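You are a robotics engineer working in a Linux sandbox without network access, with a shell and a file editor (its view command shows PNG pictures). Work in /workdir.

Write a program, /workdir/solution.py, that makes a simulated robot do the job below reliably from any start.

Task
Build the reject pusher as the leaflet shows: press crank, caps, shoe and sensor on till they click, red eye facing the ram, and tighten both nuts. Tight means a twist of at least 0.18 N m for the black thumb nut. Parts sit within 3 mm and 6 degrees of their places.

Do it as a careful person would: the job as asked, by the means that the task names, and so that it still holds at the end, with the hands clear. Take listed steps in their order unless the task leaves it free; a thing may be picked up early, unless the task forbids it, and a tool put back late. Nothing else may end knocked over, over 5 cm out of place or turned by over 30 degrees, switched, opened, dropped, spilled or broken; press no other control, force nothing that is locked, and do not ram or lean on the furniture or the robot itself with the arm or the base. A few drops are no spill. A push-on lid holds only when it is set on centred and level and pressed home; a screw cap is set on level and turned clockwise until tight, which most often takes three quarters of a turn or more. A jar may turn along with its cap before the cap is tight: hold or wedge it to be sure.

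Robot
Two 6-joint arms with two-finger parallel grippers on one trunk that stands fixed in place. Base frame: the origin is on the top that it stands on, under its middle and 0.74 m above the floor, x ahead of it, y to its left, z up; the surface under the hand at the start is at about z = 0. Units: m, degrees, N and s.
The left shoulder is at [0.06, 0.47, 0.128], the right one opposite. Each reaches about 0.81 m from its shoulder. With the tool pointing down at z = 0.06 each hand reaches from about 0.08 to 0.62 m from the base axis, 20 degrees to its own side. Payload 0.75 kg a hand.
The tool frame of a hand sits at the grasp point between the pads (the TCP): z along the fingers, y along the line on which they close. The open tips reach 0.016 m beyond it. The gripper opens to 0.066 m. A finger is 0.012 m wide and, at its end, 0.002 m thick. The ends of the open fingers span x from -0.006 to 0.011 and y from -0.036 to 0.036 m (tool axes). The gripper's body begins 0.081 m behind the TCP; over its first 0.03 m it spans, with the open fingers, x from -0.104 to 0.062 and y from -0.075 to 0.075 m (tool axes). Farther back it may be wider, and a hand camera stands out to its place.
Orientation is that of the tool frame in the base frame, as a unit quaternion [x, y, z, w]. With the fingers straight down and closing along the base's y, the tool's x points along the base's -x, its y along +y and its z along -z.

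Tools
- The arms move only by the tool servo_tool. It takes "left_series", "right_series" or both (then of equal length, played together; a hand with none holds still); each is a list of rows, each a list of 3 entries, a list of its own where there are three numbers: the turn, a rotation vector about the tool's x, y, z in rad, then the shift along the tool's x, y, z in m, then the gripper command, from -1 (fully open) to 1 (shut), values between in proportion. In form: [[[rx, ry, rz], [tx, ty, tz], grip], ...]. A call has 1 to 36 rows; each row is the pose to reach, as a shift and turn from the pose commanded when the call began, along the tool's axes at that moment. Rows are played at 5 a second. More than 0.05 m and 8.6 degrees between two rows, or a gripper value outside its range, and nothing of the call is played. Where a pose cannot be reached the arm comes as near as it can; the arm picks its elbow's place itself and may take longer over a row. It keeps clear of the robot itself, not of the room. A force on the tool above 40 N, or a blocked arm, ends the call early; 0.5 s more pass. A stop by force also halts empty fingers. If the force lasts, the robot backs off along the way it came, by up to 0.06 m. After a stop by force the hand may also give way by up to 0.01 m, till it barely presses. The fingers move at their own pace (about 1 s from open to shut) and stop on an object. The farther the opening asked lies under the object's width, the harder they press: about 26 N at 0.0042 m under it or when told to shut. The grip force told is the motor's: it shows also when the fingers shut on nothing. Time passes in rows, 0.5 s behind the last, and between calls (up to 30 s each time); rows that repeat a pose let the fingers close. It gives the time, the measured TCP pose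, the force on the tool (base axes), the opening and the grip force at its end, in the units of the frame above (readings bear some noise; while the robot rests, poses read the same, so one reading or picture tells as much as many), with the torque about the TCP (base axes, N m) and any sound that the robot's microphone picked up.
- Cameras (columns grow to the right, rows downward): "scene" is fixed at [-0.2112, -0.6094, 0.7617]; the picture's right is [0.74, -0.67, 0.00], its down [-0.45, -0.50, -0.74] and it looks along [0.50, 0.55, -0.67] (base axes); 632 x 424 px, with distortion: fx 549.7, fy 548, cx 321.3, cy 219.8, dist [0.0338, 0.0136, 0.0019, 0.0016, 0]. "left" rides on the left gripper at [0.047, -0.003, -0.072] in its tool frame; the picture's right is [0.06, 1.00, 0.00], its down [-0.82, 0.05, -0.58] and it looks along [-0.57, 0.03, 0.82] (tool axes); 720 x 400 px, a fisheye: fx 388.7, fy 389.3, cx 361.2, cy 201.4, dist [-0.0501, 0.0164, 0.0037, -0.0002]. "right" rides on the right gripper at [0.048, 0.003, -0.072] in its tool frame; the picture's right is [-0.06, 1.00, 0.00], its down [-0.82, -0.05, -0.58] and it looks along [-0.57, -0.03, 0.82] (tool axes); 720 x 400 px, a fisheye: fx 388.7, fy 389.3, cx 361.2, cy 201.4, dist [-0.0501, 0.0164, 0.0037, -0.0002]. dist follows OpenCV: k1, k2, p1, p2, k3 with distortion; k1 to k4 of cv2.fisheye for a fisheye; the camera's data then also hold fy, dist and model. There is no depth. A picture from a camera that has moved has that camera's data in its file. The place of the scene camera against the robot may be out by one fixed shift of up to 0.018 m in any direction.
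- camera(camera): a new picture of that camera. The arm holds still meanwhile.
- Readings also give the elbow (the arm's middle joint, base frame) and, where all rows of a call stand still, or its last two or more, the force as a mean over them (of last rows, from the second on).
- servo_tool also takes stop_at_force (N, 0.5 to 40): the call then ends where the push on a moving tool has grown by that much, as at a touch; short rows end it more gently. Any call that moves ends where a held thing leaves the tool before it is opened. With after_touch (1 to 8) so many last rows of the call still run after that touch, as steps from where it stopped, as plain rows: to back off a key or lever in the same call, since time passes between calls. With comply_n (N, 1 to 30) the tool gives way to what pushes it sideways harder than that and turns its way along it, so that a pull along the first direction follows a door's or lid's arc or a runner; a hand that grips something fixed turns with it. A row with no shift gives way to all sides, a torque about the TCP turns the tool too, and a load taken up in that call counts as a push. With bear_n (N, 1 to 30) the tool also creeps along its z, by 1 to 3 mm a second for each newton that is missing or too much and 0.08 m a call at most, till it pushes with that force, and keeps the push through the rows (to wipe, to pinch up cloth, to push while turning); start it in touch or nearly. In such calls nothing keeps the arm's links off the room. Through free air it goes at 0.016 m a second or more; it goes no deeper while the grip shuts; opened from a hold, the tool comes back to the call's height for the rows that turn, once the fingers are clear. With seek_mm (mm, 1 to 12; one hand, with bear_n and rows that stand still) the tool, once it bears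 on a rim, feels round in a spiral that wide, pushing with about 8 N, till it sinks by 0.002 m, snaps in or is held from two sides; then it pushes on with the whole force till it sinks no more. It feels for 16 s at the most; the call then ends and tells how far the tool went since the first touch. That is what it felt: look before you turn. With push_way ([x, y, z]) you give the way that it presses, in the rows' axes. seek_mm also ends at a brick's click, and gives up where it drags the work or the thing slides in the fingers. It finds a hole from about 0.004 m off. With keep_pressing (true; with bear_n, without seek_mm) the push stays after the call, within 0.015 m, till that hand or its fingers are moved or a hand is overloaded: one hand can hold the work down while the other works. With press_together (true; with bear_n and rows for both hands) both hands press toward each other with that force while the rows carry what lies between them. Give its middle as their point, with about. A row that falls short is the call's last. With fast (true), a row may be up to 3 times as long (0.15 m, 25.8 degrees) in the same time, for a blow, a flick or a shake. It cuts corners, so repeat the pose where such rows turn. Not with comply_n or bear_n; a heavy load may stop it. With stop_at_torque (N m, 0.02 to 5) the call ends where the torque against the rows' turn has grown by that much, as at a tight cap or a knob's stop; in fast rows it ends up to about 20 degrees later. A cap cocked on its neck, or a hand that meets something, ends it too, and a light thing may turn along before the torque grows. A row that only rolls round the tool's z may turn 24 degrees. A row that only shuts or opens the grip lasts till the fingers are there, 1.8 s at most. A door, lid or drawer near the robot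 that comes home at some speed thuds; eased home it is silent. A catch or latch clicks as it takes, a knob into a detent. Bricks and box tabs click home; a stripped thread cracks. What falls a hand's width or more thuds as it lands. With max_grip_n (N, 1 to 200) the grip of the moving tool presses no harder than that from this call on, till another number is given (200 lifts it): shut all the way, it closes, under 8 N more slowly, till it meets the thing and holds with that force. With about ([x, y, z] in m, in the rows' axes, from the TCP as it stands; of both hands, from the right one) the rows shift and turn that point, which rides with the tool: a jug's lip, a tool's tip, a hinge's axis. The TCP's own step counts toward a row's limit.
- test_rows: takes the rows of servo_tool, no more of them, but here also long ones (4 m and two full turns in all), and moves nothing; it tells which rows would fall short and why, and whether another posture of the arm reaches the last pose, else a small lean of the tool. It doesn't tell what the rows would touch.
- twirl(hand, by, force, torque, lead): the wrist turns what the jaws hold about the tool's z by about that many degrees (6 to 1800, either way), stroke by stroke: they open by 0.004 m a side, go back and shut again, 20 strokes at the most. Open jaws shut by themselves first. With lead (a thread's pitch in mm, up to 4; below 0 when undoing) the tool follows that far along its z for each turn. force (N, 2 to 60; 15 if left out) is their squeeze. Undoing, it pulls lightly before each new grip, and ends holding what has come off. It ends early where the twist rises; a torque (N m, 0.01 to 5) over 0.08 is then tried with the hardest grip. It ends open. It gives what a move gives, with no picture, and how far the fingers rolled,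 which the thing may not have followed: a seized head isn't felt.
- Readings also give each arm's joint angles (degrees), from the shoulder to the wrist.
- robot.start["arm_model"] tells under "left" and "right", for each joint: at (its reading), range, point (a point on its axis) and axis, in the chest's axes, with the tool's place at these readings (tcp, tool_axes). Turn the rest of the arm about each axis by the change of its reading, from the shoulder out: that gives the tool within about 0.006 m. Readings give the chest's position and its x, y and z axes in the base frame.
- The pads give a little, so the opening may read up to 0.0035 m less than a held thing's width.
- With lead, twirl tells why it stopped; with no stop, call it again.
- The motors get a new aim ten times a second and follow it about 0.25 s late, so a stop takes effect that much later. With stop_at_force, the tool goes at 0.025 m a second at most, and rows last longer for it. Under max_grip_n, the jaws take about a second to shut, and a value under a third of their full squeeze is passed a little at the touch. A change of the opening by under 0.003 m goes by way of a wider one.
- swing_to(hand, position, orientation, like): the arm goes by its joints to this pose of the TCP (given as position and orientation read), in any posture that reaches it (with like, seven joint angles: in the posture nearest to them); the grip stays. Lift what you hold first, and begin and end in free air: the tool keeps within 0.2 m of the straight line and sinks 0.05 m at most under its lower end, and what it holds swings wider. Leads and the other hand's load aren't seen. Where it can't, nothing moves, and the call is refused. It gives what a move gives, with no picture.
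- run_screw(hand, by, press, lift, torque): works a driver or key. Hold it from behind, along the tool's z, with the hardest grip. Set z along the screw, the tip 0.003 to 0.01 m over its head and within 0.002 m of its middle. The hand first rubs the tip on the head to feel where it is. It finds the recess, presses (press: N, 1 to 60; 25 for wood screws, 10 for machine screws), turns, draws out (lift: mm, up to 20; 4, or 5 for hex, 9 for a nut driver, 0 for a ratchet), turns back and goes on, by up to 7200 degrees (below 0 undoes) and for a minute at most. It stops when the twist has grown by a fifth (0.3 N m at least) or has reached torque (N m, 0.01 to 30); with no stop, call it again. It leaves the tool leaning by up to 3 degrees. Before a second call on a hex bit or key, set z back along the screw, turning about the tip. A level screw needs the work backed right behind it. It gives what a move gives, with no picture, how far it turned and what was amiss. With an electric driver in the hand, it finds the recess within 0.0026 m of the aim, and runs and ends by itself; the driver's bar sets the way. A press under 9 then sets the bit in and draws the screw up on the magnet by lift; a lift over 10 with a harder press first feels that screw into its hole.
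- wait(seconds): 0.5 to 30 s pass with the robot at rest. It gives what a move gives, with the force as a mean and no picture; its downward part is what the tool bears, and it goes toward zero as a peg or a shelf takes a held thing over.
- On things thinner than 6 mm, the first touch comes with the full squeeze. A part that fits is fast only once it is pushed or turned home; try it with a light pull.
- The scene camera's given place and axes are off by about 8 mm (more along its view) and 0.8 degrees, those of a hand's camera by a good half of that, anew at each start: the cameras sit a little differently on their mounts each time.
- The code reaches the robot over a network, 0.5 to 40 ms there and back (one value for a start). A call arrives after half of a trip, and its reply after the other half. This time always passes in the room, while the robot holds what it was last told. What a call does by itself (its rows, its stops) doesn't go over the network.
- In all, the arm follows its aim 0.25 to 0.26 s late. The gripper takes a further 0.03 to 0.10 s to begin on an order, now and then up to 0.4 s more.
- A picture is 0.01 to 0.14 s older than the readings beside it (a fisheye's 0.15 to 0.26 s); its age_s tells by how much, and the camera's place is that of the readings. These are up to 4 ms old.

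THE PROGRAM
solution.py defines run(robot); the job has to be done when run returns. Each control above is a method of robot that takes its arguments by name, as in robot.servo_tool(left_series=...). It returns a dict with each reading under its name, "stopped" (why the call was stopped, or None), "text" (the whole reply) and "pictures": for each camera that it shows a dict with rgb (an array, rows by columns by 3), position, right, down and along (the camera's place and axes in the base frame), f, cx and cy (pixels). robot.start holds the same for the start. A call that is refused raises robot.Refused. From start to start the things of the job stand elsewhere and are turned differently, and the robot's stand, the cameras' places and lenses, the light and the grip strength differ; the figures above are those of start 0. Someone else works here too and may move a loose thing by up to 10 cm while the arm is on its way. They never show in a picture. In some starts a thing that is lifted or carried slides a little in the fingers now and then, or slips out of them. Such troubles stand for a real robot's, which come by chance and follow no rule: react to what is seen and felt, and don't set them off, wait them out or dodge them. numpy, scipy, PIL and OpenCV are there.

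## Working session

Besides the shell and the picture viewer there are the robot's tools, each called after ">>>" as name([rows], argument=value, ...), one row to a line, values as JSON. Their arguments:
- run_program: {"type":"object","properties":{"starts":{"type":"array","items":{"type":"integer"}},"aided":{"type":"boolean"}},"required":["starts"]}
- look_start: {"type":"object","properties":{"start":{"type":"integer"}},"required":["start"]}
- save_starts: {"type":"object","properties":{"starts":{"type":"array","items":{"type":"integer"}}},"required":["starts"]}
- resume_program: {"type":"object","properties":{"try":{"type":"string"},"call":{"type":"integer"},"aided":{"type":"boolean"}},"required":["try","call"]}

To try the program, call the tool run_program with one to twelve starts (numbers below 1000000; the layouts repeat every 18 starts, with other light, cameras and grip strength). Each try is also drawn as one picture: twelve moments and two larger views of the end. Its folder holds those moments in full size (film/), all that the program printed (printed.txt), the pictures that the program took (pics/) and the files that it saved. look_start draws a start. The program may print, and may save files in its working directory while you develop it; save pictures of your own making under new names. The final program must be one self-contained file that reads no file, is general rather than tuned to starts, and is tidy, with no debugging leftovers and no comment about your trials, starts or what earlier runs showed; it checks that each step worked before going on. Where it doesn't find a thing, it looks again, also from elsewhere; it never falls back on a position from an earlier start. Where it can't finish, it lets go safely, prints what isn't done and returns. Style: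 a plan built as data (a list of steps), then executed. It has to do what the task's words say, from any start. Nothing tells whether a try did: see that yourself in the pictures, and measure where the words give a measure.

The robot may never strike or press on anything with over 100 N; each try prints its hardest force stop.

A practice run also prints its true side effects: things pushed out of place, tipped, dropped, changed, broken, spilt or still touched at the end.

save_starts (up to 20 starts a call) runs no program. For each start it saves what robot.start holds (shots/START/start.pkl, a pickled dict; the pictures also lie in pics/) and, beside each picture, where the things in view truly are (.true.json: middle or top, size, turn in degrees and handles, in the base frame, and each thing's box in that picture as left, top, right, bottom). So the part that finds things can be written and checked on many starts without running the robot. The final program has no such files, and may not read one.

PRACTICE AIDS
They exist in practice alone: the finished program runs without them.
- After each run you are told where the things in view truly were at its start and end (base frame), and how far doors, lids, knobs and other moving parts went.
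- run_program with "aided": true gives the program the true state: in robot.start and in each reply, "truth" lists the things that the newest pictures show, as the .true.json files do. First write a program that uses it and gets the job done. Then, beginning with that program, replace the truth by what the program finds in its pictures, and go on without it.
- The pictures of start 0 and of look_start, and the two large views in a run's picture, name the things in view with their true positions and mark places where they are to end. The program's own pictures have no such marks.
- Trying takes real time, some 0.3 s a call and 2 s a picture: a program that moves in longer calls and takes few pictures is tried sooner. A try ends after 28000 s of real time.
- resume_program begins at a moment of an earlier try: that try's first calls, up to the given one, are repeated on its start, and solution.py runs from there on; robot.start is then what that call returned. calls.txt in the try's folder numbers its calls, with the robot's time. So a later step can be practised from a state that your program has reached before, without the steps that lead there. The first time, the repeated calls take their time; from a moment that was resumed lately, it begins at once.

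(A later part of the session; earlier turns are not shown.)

```bash
cd /workdir && cat src/50_arm.py src/60_plan.py
```

```text
# ---------------------------------------------------------------- the arms

OPEN = 0.066
DOWN = pose(np.diag([-1.0, 1, -1]))
ELBOW, FOREARM, WRIST = np.array([0.05955, 0, 0.3]), 0.3, 0.1997
JOINT_AXES = (Z, Y, Y, Z, Y, Z)
JOINT_LINKS = (0 * Z, ELBOW, FOREARM * Z, 0 * Z, 0 * Z, WRIST * Z)
JOINT_RANGES = np.array([[-150, -18, 22, -80, 12, -168], [150, 64, 152, 80, 121, 168]]) * DEG
STIFFNESS = np.array([160, 250, 320, 50, 100, 15])              # N m per radian
SLACK = np.array([0.15, 0.35, 0.48, 0.11, 0.25, 0.17]) * DEG    # how far friction holds a joint back
SAG = np.array([0, 0, 0.42, 0, 0, 0]) * DEG                     # how far weight pulls it
SHOULDER_SLACK, SHOULDER_SAG = 1.7 * DEG, 2.8 * DEG             # more of both for each metre of reach


class Arm:
    """One arm. Its poses are true ones: the readings, mended by the joint offsets found by sight."""

    def __init__(self, robot, side):
        self.robot, self.side = robot, side
        self.sign = 1 if side == 'left' else -1
        self.shoulder = np.array([0.06, 0.47 * self.sign, 0.128])
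        self.mount = pose(Rotation.from_euler('ZYZ', [176.56 * self.sign, 35.09, -90.03], True).as_matrix(),
                          [0.0475, -0.0028 * self.sign, -0.07205])
        self.offsets = np.zeros(6)
        self.slack, self.sag = SLACK.copy(), SAG.copy()
        self.grip = -1.0
        self.gains = np.ones(3)
        self.home = shift([0.34, 0.39 * self.sign, 0.25]) @ DOWN
        self.load = None  # the shape that the hand holds, and its pose in the tool frame
        self.clicked = False
        self.note(robot.start)
        self.command = self.joints

    def note(self, reply):
        self.reply = reply
        for sound in re.findall('snap|click|pop', reply['text'].partition('heard:')[2]):
            self.clicked = sound != 'pop'
        self.joints = self.solve(pose(Rotation.from_quat(self.reading('orientation')).as_matrix(),
                                      self.reading('position')))
        return reply

    def reading(self, name):
        return self.reply[f'{self.side}_{name}']

    def find_camera(self):
        """Learns the camera's colour cast, and its place from where it shows the fingers."""
        view = View(self.picture(), self.mount)
        colours = view.rgb[(view.rgb.min(2) > 40) & (view.rgb.max(2) < 240)]
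        self.gains = 1 / np.median(colours / colours.mean(1, keepdims=True), 0)
        guesses = [shift(self.mount[:3, 2] * depth * MM) for depth in range(-15, 16, 3)]
        found = hunt(fingers(round(self.gap / MM)), guesses, view, 45, leeway(0.35, 4), belief=pose())
        if found.score < 0.5:
            raise Setback(f'the {self.side} camera does not show the fingers clearly')
        self.mount = inverse(found.at) @ self.mount

    def frames(self, joints):
        """Each joint's frame, and last that of the tool."""
        frames = [shift(self.shoulder)]
        for axis, link, angle in zip(JOINT_AXES, JOINT_LINKS, joints):
            frames.append(frames[-1] @ turn(axis * angle) @ shift(link))
        return frames

    def forward(self, joints):
        return self.frames(joints)[-1]

    def solve(self, tool):
        wrist = tool[:3, 3] - tool[:3, 2] * WRIST - self.shoulder
        upper, kink = norm(ELBOW), np.arctan2(ELBOW[0], ELBOW[2])
        bend = np.arccos(np.clip((wrist @ wrist - upper ** 2 - FOREARM ** 2) / (2 * upper * FOREARM), -1, 1))
        lean = (np.arctan2(norm(wrist[:2]), wrist[2])
                - np.arctan2(FOREARM * np.sin(bend), upper + FOREARM * np.cos(bend)))
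        hand = turn(-Y * (lean + bend)) @ turn(-Z * heading(wrist)) @ tool
        return np.array([heading(wrist), lean - kink, bend + kink, heading(hand[:2, 2]),
                         np.arccos(np.clip(hand[2, 2], -1, 1)), np.arctan2(hand[2, 1], -hand[2, 0])])

    def nearest(self, tool):
        """The allowed joint angles that come nearest to a pose."""
        return np.clip(self.solve(tool), *JOINT_RANGES)

    def strain(self, tool):
        """How awkward a pose is for the arm; infinite where it is out of reach."""
        joints = self.solve(tool)
        spare = np.minimum(joints - JOINT_RANGES[0], JOINT_RANGES[1] - joints)
        return np.inf if spare.min() < 0 else np.sum(ramp(spare, 15 * DEG, 0) ** 2) + 0.03 * joints[5] ** 2

    def rates(self):
        """How the tool turns and shifts with each joint (6 x 6)."""
        *frames, tool = self.frames(self.joints + self.offsets)
        axes = np.array([frame[:3, :3] @ axis for frame, axis in zip(frames, JOINT_AXES)])
        return np.c_[axes, np.cross(axes, tool[:3, 3] - np.array(frames)[:, :3, 3])].T

    @property
    def tool(self):
        return self.forward(self.joints + self.offsets)

    def reset(self, tool):
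        """Swings to a pose in free air, which leaves no doubt about what is commanded."""
        self.command = self.solve(tool) - self.offsets
        aim = self.forward(self.command)
        self.note(self.robot.swing_to(hand=self.side, position=aim[:3, 3].tolist(),
                                      orientation=Rotation.from_matrix(aim[:3, :3]).as_quat().tolist(),
                                      like=self.reading('joint angles')))

    def lead(self, joints, ways):
        """How far the command has to be ahead of joints that move these ways (-1 to 1 each)."""
        lead = ways * self.slack - self.sag
        reach = norm((self.frames(joints)[3][:3, 3] - self.shoulder)[:2])
        lead[1] += (ways[1] * SHOULDER_SLACK - SHOULDER_SAG) * reach
        return lead

    def play(self, commands, **options):
        """Sends commanded joint angles as rows. Gives the words of the replies."""
        steps, text = [self.command], ''
        for command in commands:
            change = untwist(inverse(self.forward(steps[-1])) @ self.forward(command))
            count = int(max(norm(change[:3]) / (8 * DEG), norm(change[3:]) / 0.046)) + 1
            steps += list(np.linspace(steps[-1], command, count + 1)[1:])
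        for first in range(1, len(steps), 36):
            back = inverse(self.forward(self.command))
            rows = [untwist(back @ self.forward(step)).round(7).tolist() for step in steps[first:first + 36]]
            self.note(self.robot.servo_tool(
                **{f'{self.side}_series': [[row[:3], row[3:], self.grip] for row in rows]}, **options))
            self.command = steps[first + len(rows) - 1]
            text += self.reply['text']
            if self.reply['stopped'] or 'out of reach' in text:
                self.command = self.joints
                raise Setback(self.reply['stopped'] or f'the {self.side} arm fell short')
        return text

    def roll(self, angle, **options):
        """Turns the last joint alone to an angle. Tells whether a rising twist ended it early."""
        by = angle - self.offsets[5] - self.command[5]
        shares = np.linspace(0, 1, int(abs(by) / (22 * DEG)) + 2)
        rows = [[[0, 0, by * share], [0, 0, 0], self.grip] for share in [*shares[1:], 1.0]]
        stopped = self.note(self.robot.servo_tool(**{f'{self.side}_series': rows}, **options))['stopped']
        self.command = self.joints if stopped else self.command + by * np.eye(6)[5]
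        if stopped and 'torque' not in stopped:
            raise Setback(stopped)
        return bool(stopped)

    def follow(self, path, free=True, rest=2):
        """Moves through true joint angles. In free air, learns from where the joints come to rest."""
        before = self.joints
        ways, commands = np.zeros(6), []
        for joints in np.array(path) - self.offsets:
            ways = np.clip(ways + (joints - before) / (0.1 * SLACK), -1, 1)
            commands.append(joints + self.lead(joints, ways))
            before = joints
        text = self.play(commands + commands[-1:] * rest)
        if free:
            short = np.clip(before - self.joints, -0.5 * DEG, 0.5 * DEG) * (np.abs(ways) > 0.9)
            self.sag -= 0.25 * short
            self.slack = np.clip(self.slack + 0.15 * ways * short, 0.3 * SLACK, 2 * SLACK)
        return text

    def line(self, start, goal, pace):
        """Joint angles along a straight line that starts and ends gently."""
        change = untwist(inverse(start) @ goal)
        count = int(1.5 * max(norm(change[:3]) / (6 * DEG), norm(change[3:]) / pace)) + 1
        return [self.nearest(start @ twist(change * share)) for share in eased(count)]

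    def glide(self, goal, pace=0.012, free=True):
        return self.follow(self.line(self.tool, goal, pace), free)

    def settle(self, goal, across=1 * MM, up=1 * MM, point=0 * Z, tries=8):
        """Moves to a pose and mends it till a point of the tool is that near its place."""
        for _ in range(tries):
            miss = carry(goal, point) - carry(self.tool, point)
            askew = norm(untwist(inverse(goal) @ self.tool)[:3])
            if norm(miss[..., :2], axis=-1).max() < across and np.abs(miss[..., 2]).max() < up and askew < 0.8 * DEG:
                break
            self.glide(goal)

    def lower(self, goal):
        """Goes down toward a pose in steps so short that it only leans on what it meets."""
        while (height := self.tool[2, 3]) > goal[2, 3] + 0.6 * MM:
            self.glide(shift(Z * max(height - goal[2, 3] - 3 * MM, 0)) @ goal, 2 * MM, free=False)
            if height - self.tool[2, 3] < 0.8 * MM:
                break

    def push(self, force):
        """Bears straight down with about that force on what the tool already touches."""
        rates = self.rates()
        ways = np.clip(np.linalg.solve(rates, np.r_[0 * Z, -Z]) * 5, -1, 1) * (force > 0)
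        full = self.joints + self.lead(self.joints, ways) + rates[3:].T @ (-force * Z) / STIFFNESS
        return self.play(list(np.linspace(self.command, full, 4)[1:]) + [full] * 2)

    @property
    def gap(self):
        return self.reading('gripper_width')

    def set_fingers(self, gap, **options):
        self.grip = float(np.clip(1 - 2 * gap / OPEN, -1, 1))
        return self.play([self.command] * 2, **options)

    def sweep(self, stops):
        """Joint angles from each set to the next, starting and ending gently."""
        path = []
        for start, goal in pairwise(stops):
            change = untwist(inverse(self.forward(start)) @ self.forward(goal))
            rows = max(norm(change[3:]) / 0.04, norm(change[:3]) / (8 * DEG), np.abs(goal - start).max() / (12 * DEG))
            path += [start + (goal - start) * share for share in eased(int(1.5 * rows + 0.99))]
        return path or stops[-1:]

    @property
    def carried(self):
        """The load as a list of solids."""
        return [(self.load[0], self.tool @ self.load[1])] if self.load else []

    def picture(self):
        return self.robot.camera(camera=self.side)['pictures'][self.side]

    def look(self):
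        view = View(self.picture(), self.tool @ self.mount, self.gains)
        view.block(hand(self.tool, self.gap)[:2])
        return view


def hand(tool, gap):
    """The solids of a hand at a pose and an opening."""
    gap = round(gap / MM)
    return [(fingers(gap), tool), (knuckles(gap), tool), (PALM, tool)]


def eased(count):
    shares = np.arange(1, count + 1) / count
    return shares * shares * (3 - 2 * shares)


# ---------------------------------------------------------------- planning grips and paths

HALF_WIDTH = 0.59   # the hands stay within the robot's own width
CRUISE = 0.09       # fingertips and loads travel above this height


class Room:
    """The solids that a hand and its load have to keep clear of."""

    def __init__(self, solids):
        self.solids = [(shape, inverse(at), carry(at, shape.points)) for shape, at in solids]
        self.boxes = np.array([(points.min(0), points.max(0)) for _, _, points in self.solids])

    def gap(self, shape, at):
        """How near a solid comes to the others, the table or the sides; 0.02 at the most."""
        points = carry(at, shape.points)
        low, high = points.min(0) - 0.02, points.max(0) + 0.02
        least = min(0.02, points[:, 2].min(), HALF_WIDTH - np.abs(points[:, 1]).max())
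        for k in np.flatnonzero(np.all((self.boxes[:, 0] < high) & (self.boxes[:, 1] > low), 1)):
            if least < 0:
                break
            other, into, edges = self.solids[k]
            edges = edges[np.all((edges > low) & (edges < high), 1)]
            least = min(least, other.gap(carry(into, points)).min(),
                        shape.gap(carry(inverse(at), edges)).min(initial=1))
        return least

    def fits(self, tool, opening, margin):
        """Whether a hand has room; its bulky parts need more than its fingertips."""
        return all(self.gap(*solid) >= margin + more
                   for solid, more in zip(hand(tool, opening)[::-1], (7 * MM, 3 * MM, 0)))

    def free_spots(self):
        """Points of the bare table, and how much room there is around each."""
        spots = np.array(list(product(np.arange(0.06, 0.47, 0.02), np.arange(-0.46, 0.47, 0.02), [0])))
        room = np.min([shape.gap(carry(into, spots + 5 * MM * Z)) for shape, into, _ in self.solids], 0)
        return spots[room > 0.03], room[room > 0.03]


@dataclass
class Move:
    """How a part gets from where it lies to a target."""
    arm: Arm
    grip: Grip
    opening: float
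    target: np.ndarray = None
    seat: np.ndarray = None  # the target in the base's frame, where it is the part's seat


def drawn_back(shape, grip, by):
    """The grip moved back along the fingers, till their tips are that far clear of the part around them."""
    points = carry(inverse(grip.at), shape.points)
    return grip.at @ shift(Z * (points[np.abs(points[:, 0]) < 0.022, 2].min() - 0.016 - by))


def effort(arm, shape, grip, at):
    """How awkward it is to take or leave a part at a pose; infinite where the arm can't."""
    tool = at @ grip.at
    tilt = between(tool[:3, 2], -Z)
    if tilt > 56 * DEG or (strain := arm.strain(tool)) == np.inf:
        return np.inf
    strains = strain, arm.strain(at @ drawn_back(shape, grip, 6 * MM)), arm.strain(shift(0.026 * Z) @ tool)
    return 0.5 * max(strains) + (tilt / (25 * DEG)) ** 2


def has_room(room, shape, grip, at, opening, margin):
    """Whether the hand can come in at that opening and close."""
    tools = [at @ grip.at, at @ drawn_back(shape, grip, -4 * MM), at @ drawn_back(shape, grip, 12 * MM)]
    return (all(room.fits(tool, opening, margin) for tool in tools)
            and all(room.fits(tools[0], gap, margin) for gap in (grip.width, (grip.width + opening) / 2)))


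def ways_to_take(arms, room, part, at, shunned=()):
    """The moves that can pick a part up, as yet without targets, each with its cost; the cheapest first."""
    found = []
    options = [(effort(arm, part.shape, grip, at) + grip.cost
                + sum(ramp(norm(untwist(inverse(grip.at) @ bad.at)), 0.7, 0) for bad in shunned), arm, grip)
               for arm, grip in product(arms, part.grips)]
    for cost, arm, grip in sorted(options, key=lambda option: option[0]):
        if cost == np.inf or len(found) >= 150:
            break
        for more, margin, price in ((20, 2.4, 0), (20, 0.6, 0.3), (10, 2.4, 0.5), (8, 0.6, 1.2)):
            opening = min(OPEN, grip.width + more * MM)
            if has_room(room, part.shape, grip, at, opening, margin * MM):
                found.append((cost + price, Move(arm, grip, opening)))
                break
    return sorted(found, key=lambda option: option[0])


def way_to_seat(takes, room, part, base):
    """The cheapest of the moves that can bring the part to its seat, if any can."""
    options = []
    for (cost, move), twin in product(takes, part.twins):
        if not move.grip.spare:
            seat = part.seat @ turn(Z * twin * DEG)
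            looks_away = (seat @ move.grip.at)[:2, 0] @ -seat[:2, 3] / 0.25
            options.append((cost + looks_away + 1.5 * effort(move.arm, part.shape, move.grip, base @ seat), move, seat))
    options = sorted((option for option in options if option[0] < np.inf), key=lambda option: option[0])
    for margin, (_, move, seat) in product((2 * MM, 0.6 * MM), options[:200]):
        if has_room(room, part.shape, move.grip, base @ seat, min(OPEN, move.grip.width + 7 * MM), margin):
            return Move(move.arm, move.grip, move.opening, base @ seat, seat)
    return None


def way_to_spot(takes, room, part, up, taker, near):
    """A move that sets the part down with that side up, well in reach of the arm that takes it next."""
    spots, around = room.free_spots()
    reach = norm(spots[:, :2] - taker.shoulder[:2], axis=1)
    prices = (25 * np.maximum(np.abs(reach - 0.39) - 0.08, 0) + 2 * norm(spots - near, axis=1)
              + 1.5 * ramp(around, part.shape.radius + 0.04, 0.03))
    takes = [(cost, move) for cost, move in takes if between(move.grip.at[:3, 2], -up) < 56 * DEG][:12]
    lying = [part.shape.laid(up, yaw * DEG, 0 * Z) for yaw in ALL_ROUND[::2]]
    for batch in np.array_split(np.argsort(prices), len(prices) // 12 + 1):
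        options = [(cost + prices[k] + effort(move.arm, part.shape, move.grip, target), move, target)
                   for k, (cost, move), at in product(batch, takes, lying) for target in [shift(spots[k]) @ at]]
        for cost, move, target in sorted(options, key=lambda option: option[0])[:300]:
            if (cost < np.inf and room.gap(part.shape, shift(0.012 * Z) @ target) > 0.011
                    and has_room(room, part.shape, move.grip, target, min(OPEN, move.grip.width + 0.02), 0.3 * MM)):
                return Move(move.arm, move.grip, move.opening, target)
    return None


def way_through(arm, room, goal):
    """Joint angles that take the hand and its load over everything to a pose."""
    def solids(joints):
        tool = arm.forward(joints)
        return hand(tool, arm.gap) + ([(arm.load[0], tool @ arm.load[1])] if arm.load else [])

    def gap(joints):
        return min(room.gap(*solid) for solid in solids(joints))

    def raised(joints, height):
        for _ in range(2):
            lowest = min(carry(at, shape.points)[:, 2].min() for shape, at in solids(joints))
            joints = arm.nearest(shift(Z * max(height - lowest, 0)) @ arm.forward(joints))
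        return joints

    start, end = arm.joints + arm.offsets, arm.nearest(goal)
    most = 0.7 * min(gap(start), gap(end)) - 0.3 * MM
    first, last = [np.r_[joints[0], arm.solve(arm.home)[1:5], joints[5]] for joints in (start, end)]
    for needed, via, height in product((0.012, 0.004), ([], [first], [last], [first, last]), (CRUISE, 0.16, 0)):
        stops = [start, raised(start, height), *via, raised(end, height), end]
        path = arm.sweep(stops)
        if all(gap(joints) >= min(needed, most) for joints in path):
            return path
    raise Setback(f'the {arm.side} arm has no free way')


def viewpoints(arm, room, point, distance, count):
    """Tool poses from which the camera sees a point from well apart, in an easy order."""
    aim = turn(-Y * 19 * DEG)[:3, 2]
    options = []
    for yaw, pitch, roll, farther in product(ALL_ROUND, (-15, 0, -30, 20), (0, -22, 22), (0, 0.05, 0.11)):
        axes = turn(Z * yaw * DEG) @ turn(Y * pitch * DEG) @ turn(X * roll * DEG) @ DOWN
        tool = shift(point) @ axes @ shift(-arm.mount[:3, 3] - aim * (distance + farther))
        cost = 0.3 * arm.strain(tool) + abs(pitch + 15) / 60 + abs(roll) / 90 + farther * 10
        if cost < np.inf and tool[2, 3] > 0.075:
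            options.append((cost, tool, axes[:3, :3] @ aim))
    chosen = []
    while options and len(chosen) < count:
        options.sort(key=lambda option: -option[0] - sum(4 * ramp(option[2] @ ray, 0.72, 1) for _, _, ray in chosen))
        while options:
            option = options.pop()
            eye = (option[1] @ arm.mount)[:3, 3]
            if room.fits(option[1], OPEN, 0.012) and not any(
                    shape.hides(carry(into, eye), carry(into, [point + 0.03 * unit(eye - point)]))
                    for shape, into, _ in room.solids):
                chosen.append(option)
                break
    tools = sorted((tool for _, tool, _ in chosen), key=lambda tool: arm.solve(tool)[5])
    return tools[::-1] if arm.joints[5] > 0 else tools
```

```bash
cd /workdir && cat src/70_bench.py src/90_plan.py
```

```text
# ---------------------------------------------------------------- knowing the bench

# Where the left hand looks round from (x, y), and its headings there; the right one mirrors it.
LOOKOUTS = {(0.34, 0.39): (-60, 15), (0.28, 0.20): (100, 60, 15, -30, -85, -140, -175, -210), (0.18, 0.15): (-195, -50)}


@dataclass(eq=False)
class Loose:
    """Where a loose part was last seen."""
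    shape: Shape
    at: np.ndarray


class Bench:
    """The arms, and what they have seen of the things on the table."""

    def __init__(self, robot):
        self.arms = [Arm(robot, 'left'), Arm(robot, 'right')]
        self.stand = [(MAST, pose())] + [(ARM_FOOT, shift(arm.shoulder * [1, 1, 0])) for arm in self.arms]
        self.leaflet, self.boards, self.base = [], [], None
        self.loose, self.mistaken = [], []
        self.mounted = {}  # each mounted part's pose in the base's frame, by name

    def assembly(self, but=None):
        if self.base is None:
            return []
        return [(BASE, self.base), (MOTOR, self.base)] + [
            (PARTS[name].shape, self.base @ at) for name, at in self.mounted.items() if name != but]

    def things(self, but=None):
        return self.assembly() + [(item.shape, item.at) for item in self.loose if item is not but]

    def room(self, but=None):
        return Room(self.stand + self.leaflet + self.boards + self.things(but))

    def nearest_arm(self, point):
        return min(self.arms, key=lambda arm: norm(point - arm.shoulder))

    def park(self, arm):
        if norm(arm.tool[:3, 3] - arm.home[:3, 3]) > 0.06:
            arm.follow(way_through(arm, self.room(), arm.home))

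    def go(self, arm, goal):
        """Takes a hand to a pose, with the other one out of its way."""
        self.park(self.arms[arm is self.arms[0]])
        arm.follow(way_through(arm, self.room(), goal))

    def shoot(self, arm, tool):
        self.go(arm, tool)
        return arm, arm.joints, arm.look()

    def look_round(self):
        """Pictures of the whole table, each with its arm and that arm's joint readings."""
        return [self.shoot(arm, shift([x, y * arm.sign, 0.25]) @ turn(Z * yaw * arm.sign * DEG) @ DOWN)
                for arm in self.arms for (x, y), yaws in LOOKOUTS.items() for yaw in yaws]

    def look_at(self, arm, point, distance, count):
        return [self.shoot(arm, tool) for tool in viewpoints(arm, self.room(), point, distance, count)]

    def calibrate(self, shots):
        """Finds the joint offsets and the base's pose with which all pictures of the base agree."""
        sights = []
        for arm, joints, view in shots:
            if share_shown(BASE, self.base, view) > 0.45 and (found := sight_base(self.base, view)).score > 0.42:
                spread = np.linalg.inv(found.firmness / 9 + leeway(9, 50)) + np.linalg.inv(leeway(0.15, 0.5))
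                weights = np.linalg.cholesky(np.linalg.inv(spread)).T
                sights.append((arm, joints, arm.mount @ inverse(view.place) @ found.at, weights))
        if any(sum(sight[0] is arm for sight in sights) < 2 for arm in self.arms):
            raise Setback('the base was seen too seldom')

        def unpack(values):
            return dict(zip(self.arms, values[3:].reshape(2, 6))), self.base @ twist([0, 0, *values[:3], 0])

        def misses(values):
            offsets, base = unpack(values)
            return np.concatenate([values[3:] / (3 * DEG)] + [
                weights @ untwist(inverse(base) @ arm.forward(joints + offsets[arm]) @ seen)
                for arm, joints, seen, weights in sights])

        start = np.r_[0, 0, 0, self.arms[0].offsets, self.arms[1].offsets]
        offsets, self.base = unpack(least_squares(misses, start, loss='soft_l1', x_scale=0.03, ftol=1e-5).x)
        for arm, joints, view in shots:
            arm.offsets = offsets[arm]
            view.place = arm.forward(joints + arm.offsets) @ arm.mount

    def search(self, shape, views, count):
        """The likeliest poses of so many things of a shape: on the table, or else on the base."""
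        over_base = self.base[:2, 3] + [[-0.16], [0.16]]
        found, chosen = [], []
        for area, floor in ((TABLE, 0.004), (over_base, 0.02), (over_base, 0.05)):
            for rests, spot in product(([Z], shape.rests), spots(shape, views, count + 3, area=area, floor=floor)):
                result = identify(shape, spot[:3, 3], views, 12, self.things(), heading(spot[:3, 0]), rests)
                middle = carry(result.at, shape.middle)
                result.score *= 0.6 ** sum(item.shape is shape and norm(carry(item.at, shape.middle) - middle) < 0.02
                                           for item in self.mistaken)
                found.append((result.score, middle, result.at))
                chosen = []
                for score, middle, at in sorted(found, key=lambda item: -item[0]):
                    if score > 0.25 and all(norm(middle - other) > 1.3 * shape.radius for _, other, _ in chosen):
                        chosen.append((score, middle, at))
                weakest = chosen[count - 1][0] if len(chosen) >= count else 0
                if weakest > 0.62:
                    break
            if weakest > 0.5:
                break
        return [at for _, _, at in chosen[:count]]

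    def take_stock(self, views):
        """Finds the boards and the parts that still lie loose."""
        for view in views:
            view.block(self.stand + self.leaflet + self.assembly()[2:])
        self.loose = []
        self.boards = [(BOARD, on_table(at)) for at in self.search(BOARD, views, 2)]
        wanted = Counter(part.shape for part in PARTS.values() if part.name not in self.mounted)
        wanted -= Counter(arm.load[0] for arm in self.arms if arm.load)
        for shape, count in wanted.items():
            self.loose += [Loose(shape, at) for at in self.search(shape, views, count)]

    def survey(self, calibrate=False):
        shots = self.look_round()
        self.base = find_base([view for *_, view in shots])
        if calibrate:
            self.calibrate(shots)
        self.leaflet = [find_leaflet([view for *_, view in shots])]
        for arm in self.arms[::-1]:
            shots += self.look_at(arm, carry(self.base, 0.035 * Z), 0.2, 4)
        if calibrate:
            self.calibrate(shots)
        self.take_stock([view for *_, view in shots])

    def inspect(self, item):
        """Looks at a loose part from near by, to learn just how it and its neighbours lie."""
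        shape = item.shape
        middle = carry(item.at, shape.middle)
        foot = np.r_[middle[:2], max(carry(item.at, shape.points)[:, 2].min(), 0)]
        arm = self.nearest_arm(middle)
        views = [view for *_, view in self.look_at(arm, middle, 0.135 + 0.6 * shape.radius, 3)]
        near = [(other, at) for other, at in self.things(item) if norm(at[:3, 3] - middle) < other.radius + 0.12]
        found = identify(shape, foot, views, 30, near, heading(item.at[:3, 0]))
        if found.score < 0.4:
            self.mistaken.append(item)
            raise Setback('a part is not where it was seen')
        item.at = found.at
        for other in self.loose:
            if other is not item and norm(other.at[:3, 3] - middle) < other.shape.radius + 0.08:
                found = fit(other.shape, other.at, views, leeway(1, 3), 16, [(shape, item.at)])
                if found.score > 0.5 and found.share > 0.3:
                    other.at = found.at

    def sight_load(self, arm):
        """Takes a picture, and mends the pose of what the hand holds."""
        view = arm.look()
        if arm.load:
            found = refit(*arm.carried[0], view, leeway(0.2, 0.5), 30)
            if found.score < 0.2:
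                raise Setback('the part in the hand cannot be made out')
            arm.load = arm.load[0], inverse(arm.tool) @ found.at
        return view

    def sight(self, arm, carriers=()):
        """Takes a picture, and mends the poses of the load, the base, and the named parts on it."""
        view = self.sight_load(arm)
        found = refit(BASE, self.base, view, leeway(0.3, 3), 30, arm.carried + self.assembly()[1:])
        if found.score < 0.3:
            raise Setback('the base is not where it was seen')
        self.base = found.at
        for name in carriers:
            at = self.base @ self.mounted[name]
            found = fit(PARTS[name].shape, at, [view], leeway([0.002, 0.002, 0.1], [1, 1, 0.002], at), 8,
                        arm.carried + self.assembly(but=name))
            if found.score > 0.3:
                self.mounted[name] = inverse(self.base) @ found.at
        return view

    def drift(self, part):
        """How far the part's seat lies from its drawn place, in the base's frame."""
        return sum((carry(self.mounted[name] @ inverse(PARTS[name].seat), hole) - hole
                    for name, hole in zip(part.carriers, carry(part.seat, np.array(part.holes) * MM))),
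                   0 * Z) / max(len(part.carriers), 1)


# ---------------------------------------------------------------- the steps

def get_ready(bench, _part, _shunned):
    for arm in bench.arms:
        arm.find_camera()
        arm.reset(arm.home)
    bench.survey(calibrate=True)


def press_on(bench, part, shunned):
    move = fetch(bench, part, shunned)
    put_on(bench, part, move)
    for force in (12, 18, 24):
        if not move.arm.clicked:
            move.arm.push(force)
    if not move.arm.clicked:
        raise Setback('it did not click')
    leave(bench, part, move.arm)


def lay_on(bench, part, shunned):
    move = fetch(bench, part, shunned)
    put_on(bench, part, move)
    leave(bench, part, move.arm)


def lay_in(bench, part, shunned):
    """Lays a part in a slot, and slides it along that to its place."""
    move = fetch(bench, part, shunned)
    arm = move.arm
    put_on(bench, part, move)
    arm.push(0)
    for _ in range(4):
        view = bench.sight(arm)
        at = bench.base @ part.seat
        found = fit(part.shape, at, [view], leeway([0.002, 0.002, 0.3], [3, 1, 0.002], at), 12, bench.assembly())
        miss = (inverse(at) @ found.at)[0, 3]
        if abs(miss) < 0.4 * MM:
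            break
        arm.glide(shift(-miss * at[:3, 0]) @ arm.tool, free=False)
    leave(bench, part, arm)


def screw_on(bench, part, shunned):
    move = fetch(bench, part, shunned)
    put_on(bench, part, move)
    screw_down(bench, part, move.arm)
    leave(bench, part, move.arm)


PLAN = [
    (get_ready, 'survey'),
    (press_on, 'sensor'),
    (press_on, 'crank'),
    (lay_in, 'ram'),
    (lay_on, 'bridge'),
    (screw_on, 'first nut'),
    (screw_on, 'second nut'),
    (lay_on, 'link'),
    (press_on, 'crank cap'),
    (press_on, 'ram cap'),
    (press_on, 'shoe'),
]
TRIES = 5


def attempt(robot, bench, action, name):
    """Does a step, again after each setback. Tells whether it got done."""
    shunned = []
    for count in range(TRIES):
        try:
            if count and action is not get_ready:
                recover(bench)
            action(bench, PARTS.get(name), shunned)
            return True
        except (Setback, robot.Refused) as setback:
            print(f'{name}: {setback}')
    return False


def run(robot):
    bench = Bench(robot)
    for index, (action, name) in enumerate(PLAN):
        if not attempt(robot, bench, action, name):
            print('Not done:', ', '.join(name for _, name in PLAN[index:]))
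            break
    for arm in bench.arms:
        bench.park(arm)
```

```bash
cd /workdir && cat src/80_work.py; cat mk.sh lg.sh; cat devlib.py
```

```text
# ---------------------------------------------------------------- handling parts

PECKS = [0 * Z] + [carry(turn(Z * angle * DEG), radius * MM * X)
                   for radius, angles in ((1.2, (0, 180, 90, 270)), (2.2, (45, 225, 135, 315))) for angle in angles]
TIGHT = 0.36  # N m; twice what is asked, as the reading is rough


def pick_up(bench, item, move):
    arm, grip, shape, at = move.arm, move.grip, item.shape, item.at
    bench.go(arm, at @ drawn_back(shape, grip, 0.025))
    for span in (36, 14):
        found = refit(shape, at, arm.look(), leeway([0.05, 0.05, 1], [3, 3, 0.15], at), span, bench.things(item))
        if found.score < 0.25 or norm(found.at[:3, 3] - item.at[:3, 3]) > 0.015:
            raise Setback('a part is not where it was seen')
        at = found.at
        if abs(arm.gap - move.opening) > 1.5 * MM:
            arm.set_fingers(move.opening)
        arm.settle(at @ drawn_back(shape, grip, 6 * MM), 0.8 * MM)
    arm.settle(at @ grip.at, 0.8 * MM, 0.8 * MM, tries=4)
    if norm((inverse(at @ grip.at) @ arm.tool)[:3, 3]) > 3 * MM:
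        raise Setback('the fingers did not get round the part')
    held = inverse(arm.tool) @ at
    arm.set_fingers(0, max_grip_n=200)
    if not -4 * MM < arm.gap - grip.width < 2.5 * MM:
        raise Setback('the fingers missed the part')
    pinched = held @ grip.at @ shift(PAD)
    arm.load = shape, shift(-Y * pinched[1, 3]) @ turned(held, swing(pinched[:3, 1], Y), pinched[:3, 3])
    bench.loose.remove(item)
    arm.glide(shift(0.024 * Z) @ arm.tool)
    bench.sight_load(arm)


def let_go(arm, opening):
    """Opens the fingers and draws them back from what they held."""
    shape, held = arm.load
    points = carry(held, shape.points)
    arm.set_fingers(opening)
    arm.load = None
    arm.glide(arm.tool @ shift(Z * (points[:, 2].min(where=np.abs(points[:, 0]) < 0.022, initial=0) - 0.034)))


def set_down(bench, arm, target):
    bench.go(arm, shift(0.022 * Z) @ target @ inverse(arm.load[1]))
    bench.sight_load(arm)
    shape, held = arm.load
    arm.settle(shift(4 * MM * Z) @ target @ inverse(held), 2 * MM)
    arm.lower(shift(-3 * MM * Z) @ target @ inverse(held))
    bench.loose.append(Loose(shape, target))
    let_go(arm, arm.gap + 0.02)
    arm.set_fingers(OPEN)


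def fetch(bench, part, shunned):
    """Gets the part into a hand that can mount it, by way of a better spot where need be."""
    goal = (bench.base @ part.seat)[:3, 3]
    items = [item for item in bench.loose if item.shape is part.shape]
    if not items:
        raise Setback('it was not found')
    item = min(items, key=lambda item: norm(item.at[:3, 3] - goal))
    for _ in range(4):
        bench.inspect(item)
        room = bench.room(but=item)
        takes = ways_to_take(bench.arms, room, part, item.at, shunned)
        move = way_to_seat(takes, room, part, bench.base)
        for up in [up for up in part.shape.rests if up[2] > 0.99 or abs(up[2]) < 0.01]:
            move = move or way_to_spot(takes, room, part, up, bench.nearest_arm(goal), item.at[:3, 3])
        if move is None:
            raise Setback('no hand can get at it')
        pick_up(bench, item, move)
        if move.seat is not None:
            shunned.append(move.grip)
            return move
        set_down(bench, move.arm, move.target)
        item = bench.loose[-1]
    raise Setback('it could not be set upright within reach')


def put_on(bench, part, move):
    """Lines the held part up over its seat by sight and lowers it, feeling for the way in."""
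    arm = move.arm
    holes = np.array(part.holes) * MM

    def over(height, aside=0 * Z):
        return bench.base @ shift(bench.drift(part) + aside + height * Z) @ move.seat @ inverse(arm.load[1])

    def line_up(height, aside=0 * Z, within=0.6 * MM):
        arm.settle(over(height, aside), within, 1 * MM, carry(arm.load[1], holes), tries=12)

    bench.go(arm, over(max(CRUISE - part.seat[2, 3], part.entry + 0.02)))
    bench.sight(arm, part.carriers)
    arm.clicked = False
    for aside in PECKS:
        for _ in range(4):
            line_up(part.entry + 5 * MM)
            before = over(0)
            bench.sight(arm, part.carriers)
            if norm(carry(inverse(before) @ over(0), PAD) - PAD) < 0.5 * MM:
                break
        line_up(part.entry + 1.8 * MM, aside, 0.35 * MM)
        arm.lower(over(-2 * MM, aside))
        if arm.clicked or (arm.tool - over(part.entry))[2, 3] < (-1.4 if part.turns else -4) * MM:
            return
        arm.glide(shift(4 * MM * Z) @ arm.tool)
    raise Setback('it would not go on')


def leave(bench, part, arm):
    """Lets go of a part on its seat, and makes sure by sight that it sits there."""
    let_go(arm, arm.gap + 8 * MM)
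    bench.mounted[part.name] = shift(bench.drift(part)) @ part.seat
    arm.glide(shift(0.03 * Z) @ arm.tool)
    arm.set_fingers(OPEN)
    if not abs(height_over_seat(bench, part, arm)) < 2 * MM:
        raise Setback('it does not sit in its place')


def height_over_seat(bench, part, arm):
    """How far the part shows above its seat, from here or else from elsewhere; NaN if it is not there."""
    for tool in [None] + viewpoints(arm, bench.room(), (bench.base @ part.seat)[:3, 3], 0.17, 2):
        if tool is not None:
            bench.go(arm, tool)
        view = bench.sight(arm)
        at = bench.base @ bench.mounted[part.name]
        found = max((fit(part.shape, at @ shift(Z * height), [view], leeway(0.2, [0.1, 0.1, 3]), 8,
                         bench.assembly(but=part.name)) for height in np.arange(0, part.entry, 3 * MM)),
                    key=lambda result: result.score)
        miss = untwist(inverse(at) @ found.at)
        if found.score > 0.4 and norm(miss[3:5]) < 3 * MM and norm(miss[:2]) < 6 * DEG:
            return miss[5]
    return np.nan


def screw_down(bench, part, arm):
    """Spins a nut down stroke by stroke with a light grip, then tightens it with a hard one."""
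    room, loose = Room(bench.stand + bench.leaflet), 0.036
    joints = arm.joints + arm.offsets
    barred = [angle for angle in np.arange(-165, 166, 5) * DEG
              if not room.fits(arm.forward(np.r_[joints[:5], angle]), loose, 6 * MM)]
    first = max([angle for angle in barred if angle < joints[5]], default=-165 * DEG) + 5 * DEG
    last = min([angle for angle in barred if angle >= joints[5]], default=165 * DEG) - 5 * DEG

    def take_hold(force, aside):
        arm.set_fingers(loose)
        arm.roll(first)
        grip = arm.solve(bench.base @ part.seat @ shift(18.5 * MM * Z) @ DOWN)
        arm.settle(arm.forward(np.r_[grip[:5], first]) @ shift(-aside * X), 1 * MM, 1.5 * MM, tries=4)
        friction = abs(arm.reading('torque')[2])
        arm.set_fingers(0, max_grip_n=force)
        if arm.gap < 0.02:
            raise Setback('it fell off its stud')
        return min(friction, 0.1)

    arm.push(3)
    arm.set_fingers(0, max_grip_n=10)
    for _ in range(16):
        if arm.roll(last, stop_at_torque=0.1):
            friction = take_hold(200, 2 * MM)
            for _ in range(12):
                arm.roll(arm.command[5] + arm.offsets[5] + 5 * DEG)
                if arm.reading('torque')[2] > TIGHT + friction:
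                    return
                if arm.gap < 0.022:
                    break
        take_hold(10, 0)
    raise Setback('it did not get tight')


def recover(bench):
    """Frees the hands after a setback, looks round anew, and puts down what is still held."""
    for arm in bench.arms:
        if arm.tool[2, 3] < 0.2:
            if arm.load is None or arm.gap < 4 * MM or arm.grip < 1:
                arm.load = None
                arm.set_fingers(max(arm.gap, 0.02) + 6 * MM, max_grip_n=200)
            arm.glide(arm.tool @ shift(-0.03 * Z) if arm.load is None else shift(0.03 * Z) @ arm.tool, free=False)
        bench.park(arm)
        arm.reset(arm.home)
        if arm.load is None or arm.gap < 4 * MM:
            arm.load = None
            arm.set_fingers(OPEN)
    bench.survey()
    for arm in bench.arms:
        if arm.load:
            shape, held = arm.load
            part = next(part for part in PARTS.values() if part.shape is shape)
            takes = [(0, Move(arm, Grip(inverse(held), arm.gap, 0, True, 0), OPEN))]
            for up in shape.rests:
                if move := way_to_spot(takes, bench.room(), part, up, arm, arm.tool[:3, 3]):
                    set_down(bench, arm, move.target)
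                    break


#!/bin/bash
# mk.sh [state.pkl] : dev build
cd /workdir; cat src/*.py devlib.py > solution.py
[ -n "$1" ] && python -c "print('RESUME=%r'%open('$1','rb').read().hex())" >> solution.py
[ -n "$EXTRA" ] && echo "$EXTRA" >> solution.py
python -m py_compile solution.py && date
#!/bin/bash
# lg.sh run from to [grep -v pattern]
awk -F'[][|]' -v a=$2 -v b=$3 '$2>=a && $2<=b' /workdir/runs/$1/log.txt | grep -vE "${4:-@@@}" | sed -E 's/ +/ /g; s/\|[0-9]+s//; s/\[ /[/g; s/; the commanded pose is now the measured one//' | cut -c1-170


# ---- dev helpers
import pickle, time, sys, traceback
cv2.setNumThreads(1); import resource
LOG=open('log.txt','w'); REC=[]; DEV={'calls':0,'t':0,'truth':{}}
np.set_printoptions(precision=1,suppress=True,linewidth=220)
def say(*a,**k): LOG.write(f"[{DEV['calls']}|{DEV['t']:.0f}s|p{len(REC)-1}] "+' '.join(map(str,a))+'\n'); LOG.flush()
def print(*a): say('PRINT',*a)
def extra(r): return [l[:150] for l in r['text'].split('\n') if l and not l.startswith(('left_','right_','chest','time_s','hardest press','stops so far')) and 'joints allow' not in l]
def six(T): return untwist(T)*np.r_[[1/DEG]*3,[1000]*3]
MOT=[]
def save(): pickle.dump(REC,open('log.pkl','wb')); pickle.dump(MOT,open('mot.pkl','wb'))
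def sname(sh): return next((k for k,v in globals().items() if v is sh),'?')
def hook(owner,name,after=None,before=None):
    f=getattr(owner,name) if owner else globals()[name]
    def g(*a,**k):
        def safe(h,*a,**k):
            try: h and h(*a,**k)
            except Exception: say('HOOK',traceback.format_exc()[-200:])
        safe(before,*a,**k)
        r=f(*a,**k)
        safe(after,r,*a,**k)
        return r
    g.__name__=name
    setattr(owner,name,g) if owner else globals().__setitem__(name,g)
class Spy:
    def __init__(s,r): s.r=r; s.start=r.start; s.Refused=r.Refused
    def __getattr__(s,n):
        def f(**k):
            DEV['calls']+=1; r=getattr(s.r,n)(**k); DEV['t']=r.get('time_s') or DEV['t']
            if n=='camera': DEV['pic']=(DEV['calls'],k['camera'],{a:b for a,b in r['pictures'][k['camera']].items() if a!='rgb'},r.get('truth'))
            elif extra(r): say('  ~',*set(extra(r)))
            return r
        return f
def _look(v,a):
    c,side,pic,truth=DEV['pic']; v.idx=len(REC)
    tag=[f.name for f in traceback.extract_stack() if f.name in('look_round','survey','inspect','pick_up','set_down','put_on','leave','lay_in','screw_down','check_all')]
    REC.append(dict(call=c,side=side,pic=pic,truth=truth,gains=a.gains,place=v.place,tool=a.tool,gap=a.gap,joints=a.joints,tag=tag[-1] if tag else '',fits=[]))
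hook(Arm,'look',_look)
def _pre(a,path,free=True,rest=2): DEV['aim']=(np.array(path[-1])-a.offsets,free,len(path))
hook(Arm,'follow',None,_pre)
def _play0(a,commands,**k): DEV['before']=(a.joints,a.command,DEV['t'])
def _play(r,a,commands,**k):
    MOT.append(dict(call=DEV['calls'],side=a.side,q0=DEV['before'][0],c0=DEV['before'][1],dt=DEV['t']-DEV['before'][2],cmds=np.array(commands),q=a.joints,aim=DEV.pop('aim',None),slack=a.slack.copy(),sag=a.sag.copy(),F=a.reading('wrist_force'),T=a.reading('torque'),load=a.load and sname(a.load[0]),who=[f.name for f in traceback.extract_stack() if f.name!='g'][-5:-1]))
hook(Arm,'play',_play,_play0)
def solids(o): return [(sname(s),at) for s,at in o]
def _fit(f,shape,start,views,firm,reach=8,others=(),belief=None):
    who=sys._getframe(3).f_code.co_name
    if who=='<genexpr>' and sys._getframe(4).f_code.co_name=='height_over_seat':
        if f.score>DEV.get('best',(0,0,-1))[2]: DEV['best']=(sname(shape),f.at,f.score,start,solids(others))
    if who in('sight','lay_in'):
        REC[views[-1].idx]['fits'].append((sname(shape),f.at,f.score,start,solids(others))); say('   ',who,sname(shape),f'{f.score:.2f} n{f.count}',six(inverse(start)@f.at))
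hook(None,'fit',_fit)
def _hos(r,b,part,a):
    f=DEV.pop('best'); REC[-1]['fits'].append(f); say('  SEAT',part.name,f'{r*1000:.1f} score {f[2]:.2f}',six(inverse(b.base@part.seat)@f[1]),'clicked',a.clicked)
hook(None,'height_over_seat',_hos)
def _refit(f,shape,at,view,firm,span,others=()):
    REC[view.idx]['fits'].append((sname(shape),f.at,f.score,at,solids(others))); say('    refit',sname(shape),f'{f.score:.2f} n{f.count}',six(inverse(at)@f.at))
hook(None,'refit',_refit)
def _ident(f,shape,foot,views,span,others=(),yaw=0,rests=None):
    if sys._getframe(3).f_code.co_name=='search': return
    for v in views: REC[v.idx]['fits'].append((sname(shape),f.at,f.score,None,solids(others)))
    if views: REC[views[-1].idx]['ident']=(sname(shape),foot,[v.idx for v in views],solids(others),yaw)
    say('  identify',sname(shape),f'{f.score:.2f} marks {marked(shape,f.at,views):.2f} tilt {between(f.at[:3,2],Z)/DEG:.0f} yaw {heading(f.at[:3,0])/DEG:.0f}',carry(f.at,shape.middle)*1000,f'foot {carry(f.at,shape.points)[:,2].min()*1000:.1f}',len(views))
hook(None,'identify',_ident)
def _cal(r,b,shots):
    for a,j,v in shots: REC[v.idx]['place']=v.place; REC[v.idx]['tool']=v.place@inverse(a.mount)
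    say('cal',*[a.offsets/DEG for a in b.arms],six(b.base)[2:5])
hook(Bench,'calibrate',_cal)
hook(Bench,'take_stock',lambda r,b,v: say('stock',*[f'{sname(i.shape)}{(carry(i.at,i.shape.middle)*1000).round().astype(int)}' for i in b.loose],len(b.boards),'boards; base',six(b.base)[2:5]))
hook(None,'pick_up',lambda r,b,i,m: say('  held',six(m.arm.load[1]@m.grip.at),'gap',m.arm.gap,m.arm.reading('gripper_force')),
     lambda b,i,m: say(' pick',m.arm.side,f'w{m.grip.width*1000:.0f} open{m.opening*1000:.0f} lean{m.grip.lean/DEG:.0f} cost{m.grip.cost:.1f}','q',m.arm.solve(i.at@m.grip.at)/DEG,'->','seat' if m.seat is not None else m.target[:3,3]*1000,m.arm.solve(m.target@m.grip.at)/DEG))
hook(Arm,'lower',lambda r,a,g: say('  lowered; left',(a.tool[:3,3]-g[:3,3])*1000,'F',a.reading('wrist_force')),lambda a,g: say('  lower from',(a.tool[:3,3]-g[:3,3])*1000))
hook(Arm,'push',lambda r,a,F: F and say('  push',F,f'z {a.tool[2,3]*1000:.1f}',a.reading('wrist_force')))
hook(Arm,'roll',lambda r,a,ang,**k: a.grip>.9 and say('    roll',f'{a.joints[5]/DEG:.0f}',r,a.tool[:3,3]*1000,a.reading('wrist_force'),a.reading('torque')[2],a.gap))
def _state(robot,bench,action,name):
    say('STEP',name,f'cpu {time.process_time():.0f} rss {resource.getrusage(0).ru_maxrss>>10}',time.strftime('%H:%M:%S')); save()
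    st=dict(arms=[{k:v for k,v in a.__dict__.items() if k not in('robot','reply','load')} for a in bench.arms],base=bench.base,mounted=bench.mounted,boards=[at for s,at in bench.boards],
            leaflet=[(s.most[1]*2000,at) for s,at in bench.leaflet],loose=[(sname(i.shape),i.at) for i in bench.loose],name=name,replies=[{k:v for k,v in a.reply.items() if k not in('pictures','truth')} for a in bench.arms])
    pickle.dump(st,open(f"state_{DEV['calls']}.pkl",'wb'))
hook(None,'attempt',None,_state)
RESUME=None
def _init(r,b,robot):
    if RESUME:
        st=pickle.loads(bytes.fromhex(RESUME))
        for a,d,rep in zip(b.arms,st['arms'],st['replies']): a.__dict__.update(d); a.reply=rep
        b.base,b.mounted,b.boards=st['base'],st['mounted'],[(BOARD,at) for at in st['boards']]
        b.leaflet=[(leaflet(w),at) for w,at in st['leaflet']]; b.loose=[Loose(globals()[n],at) for n,at in st['loose']]
        del PLAN[:[s[1] for s in PLAN].index(st['name'])]
hook(Bench,'__init__',_init)
_run=run
def run(robot):
    try: _run(Spy(robot))
    except Exception: say('CRASH',traceback.format_exc()[-900:])
    say('END',f'cpu {time.process_time():.0f}'); save()
def go_on():
    """dev: one try a step; after a failure free the hands and go on"""
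    global attempt,TRIES
    TRIES=1; inner=attempt
    def attempt(robot,bench,action,name):
        if not inner(robot,bench,action,name):
            if name=='survey': return False
            for a in bench.arms:
                if a.load and name not in bench.mounted:
                    a.glide(shift(.05*Z)@a.tool); bench.go(a,shift([.3,.5*a.sign,.07])@DOWN)
                a.load=None; a.set_fingers(a.gap+.008,max_grip_n=200)
                if a.tool[2,3]<.15: a.glide(shift(.04*Z)@a.tool)
                a.set_fingers(OPEN)
        return True
```

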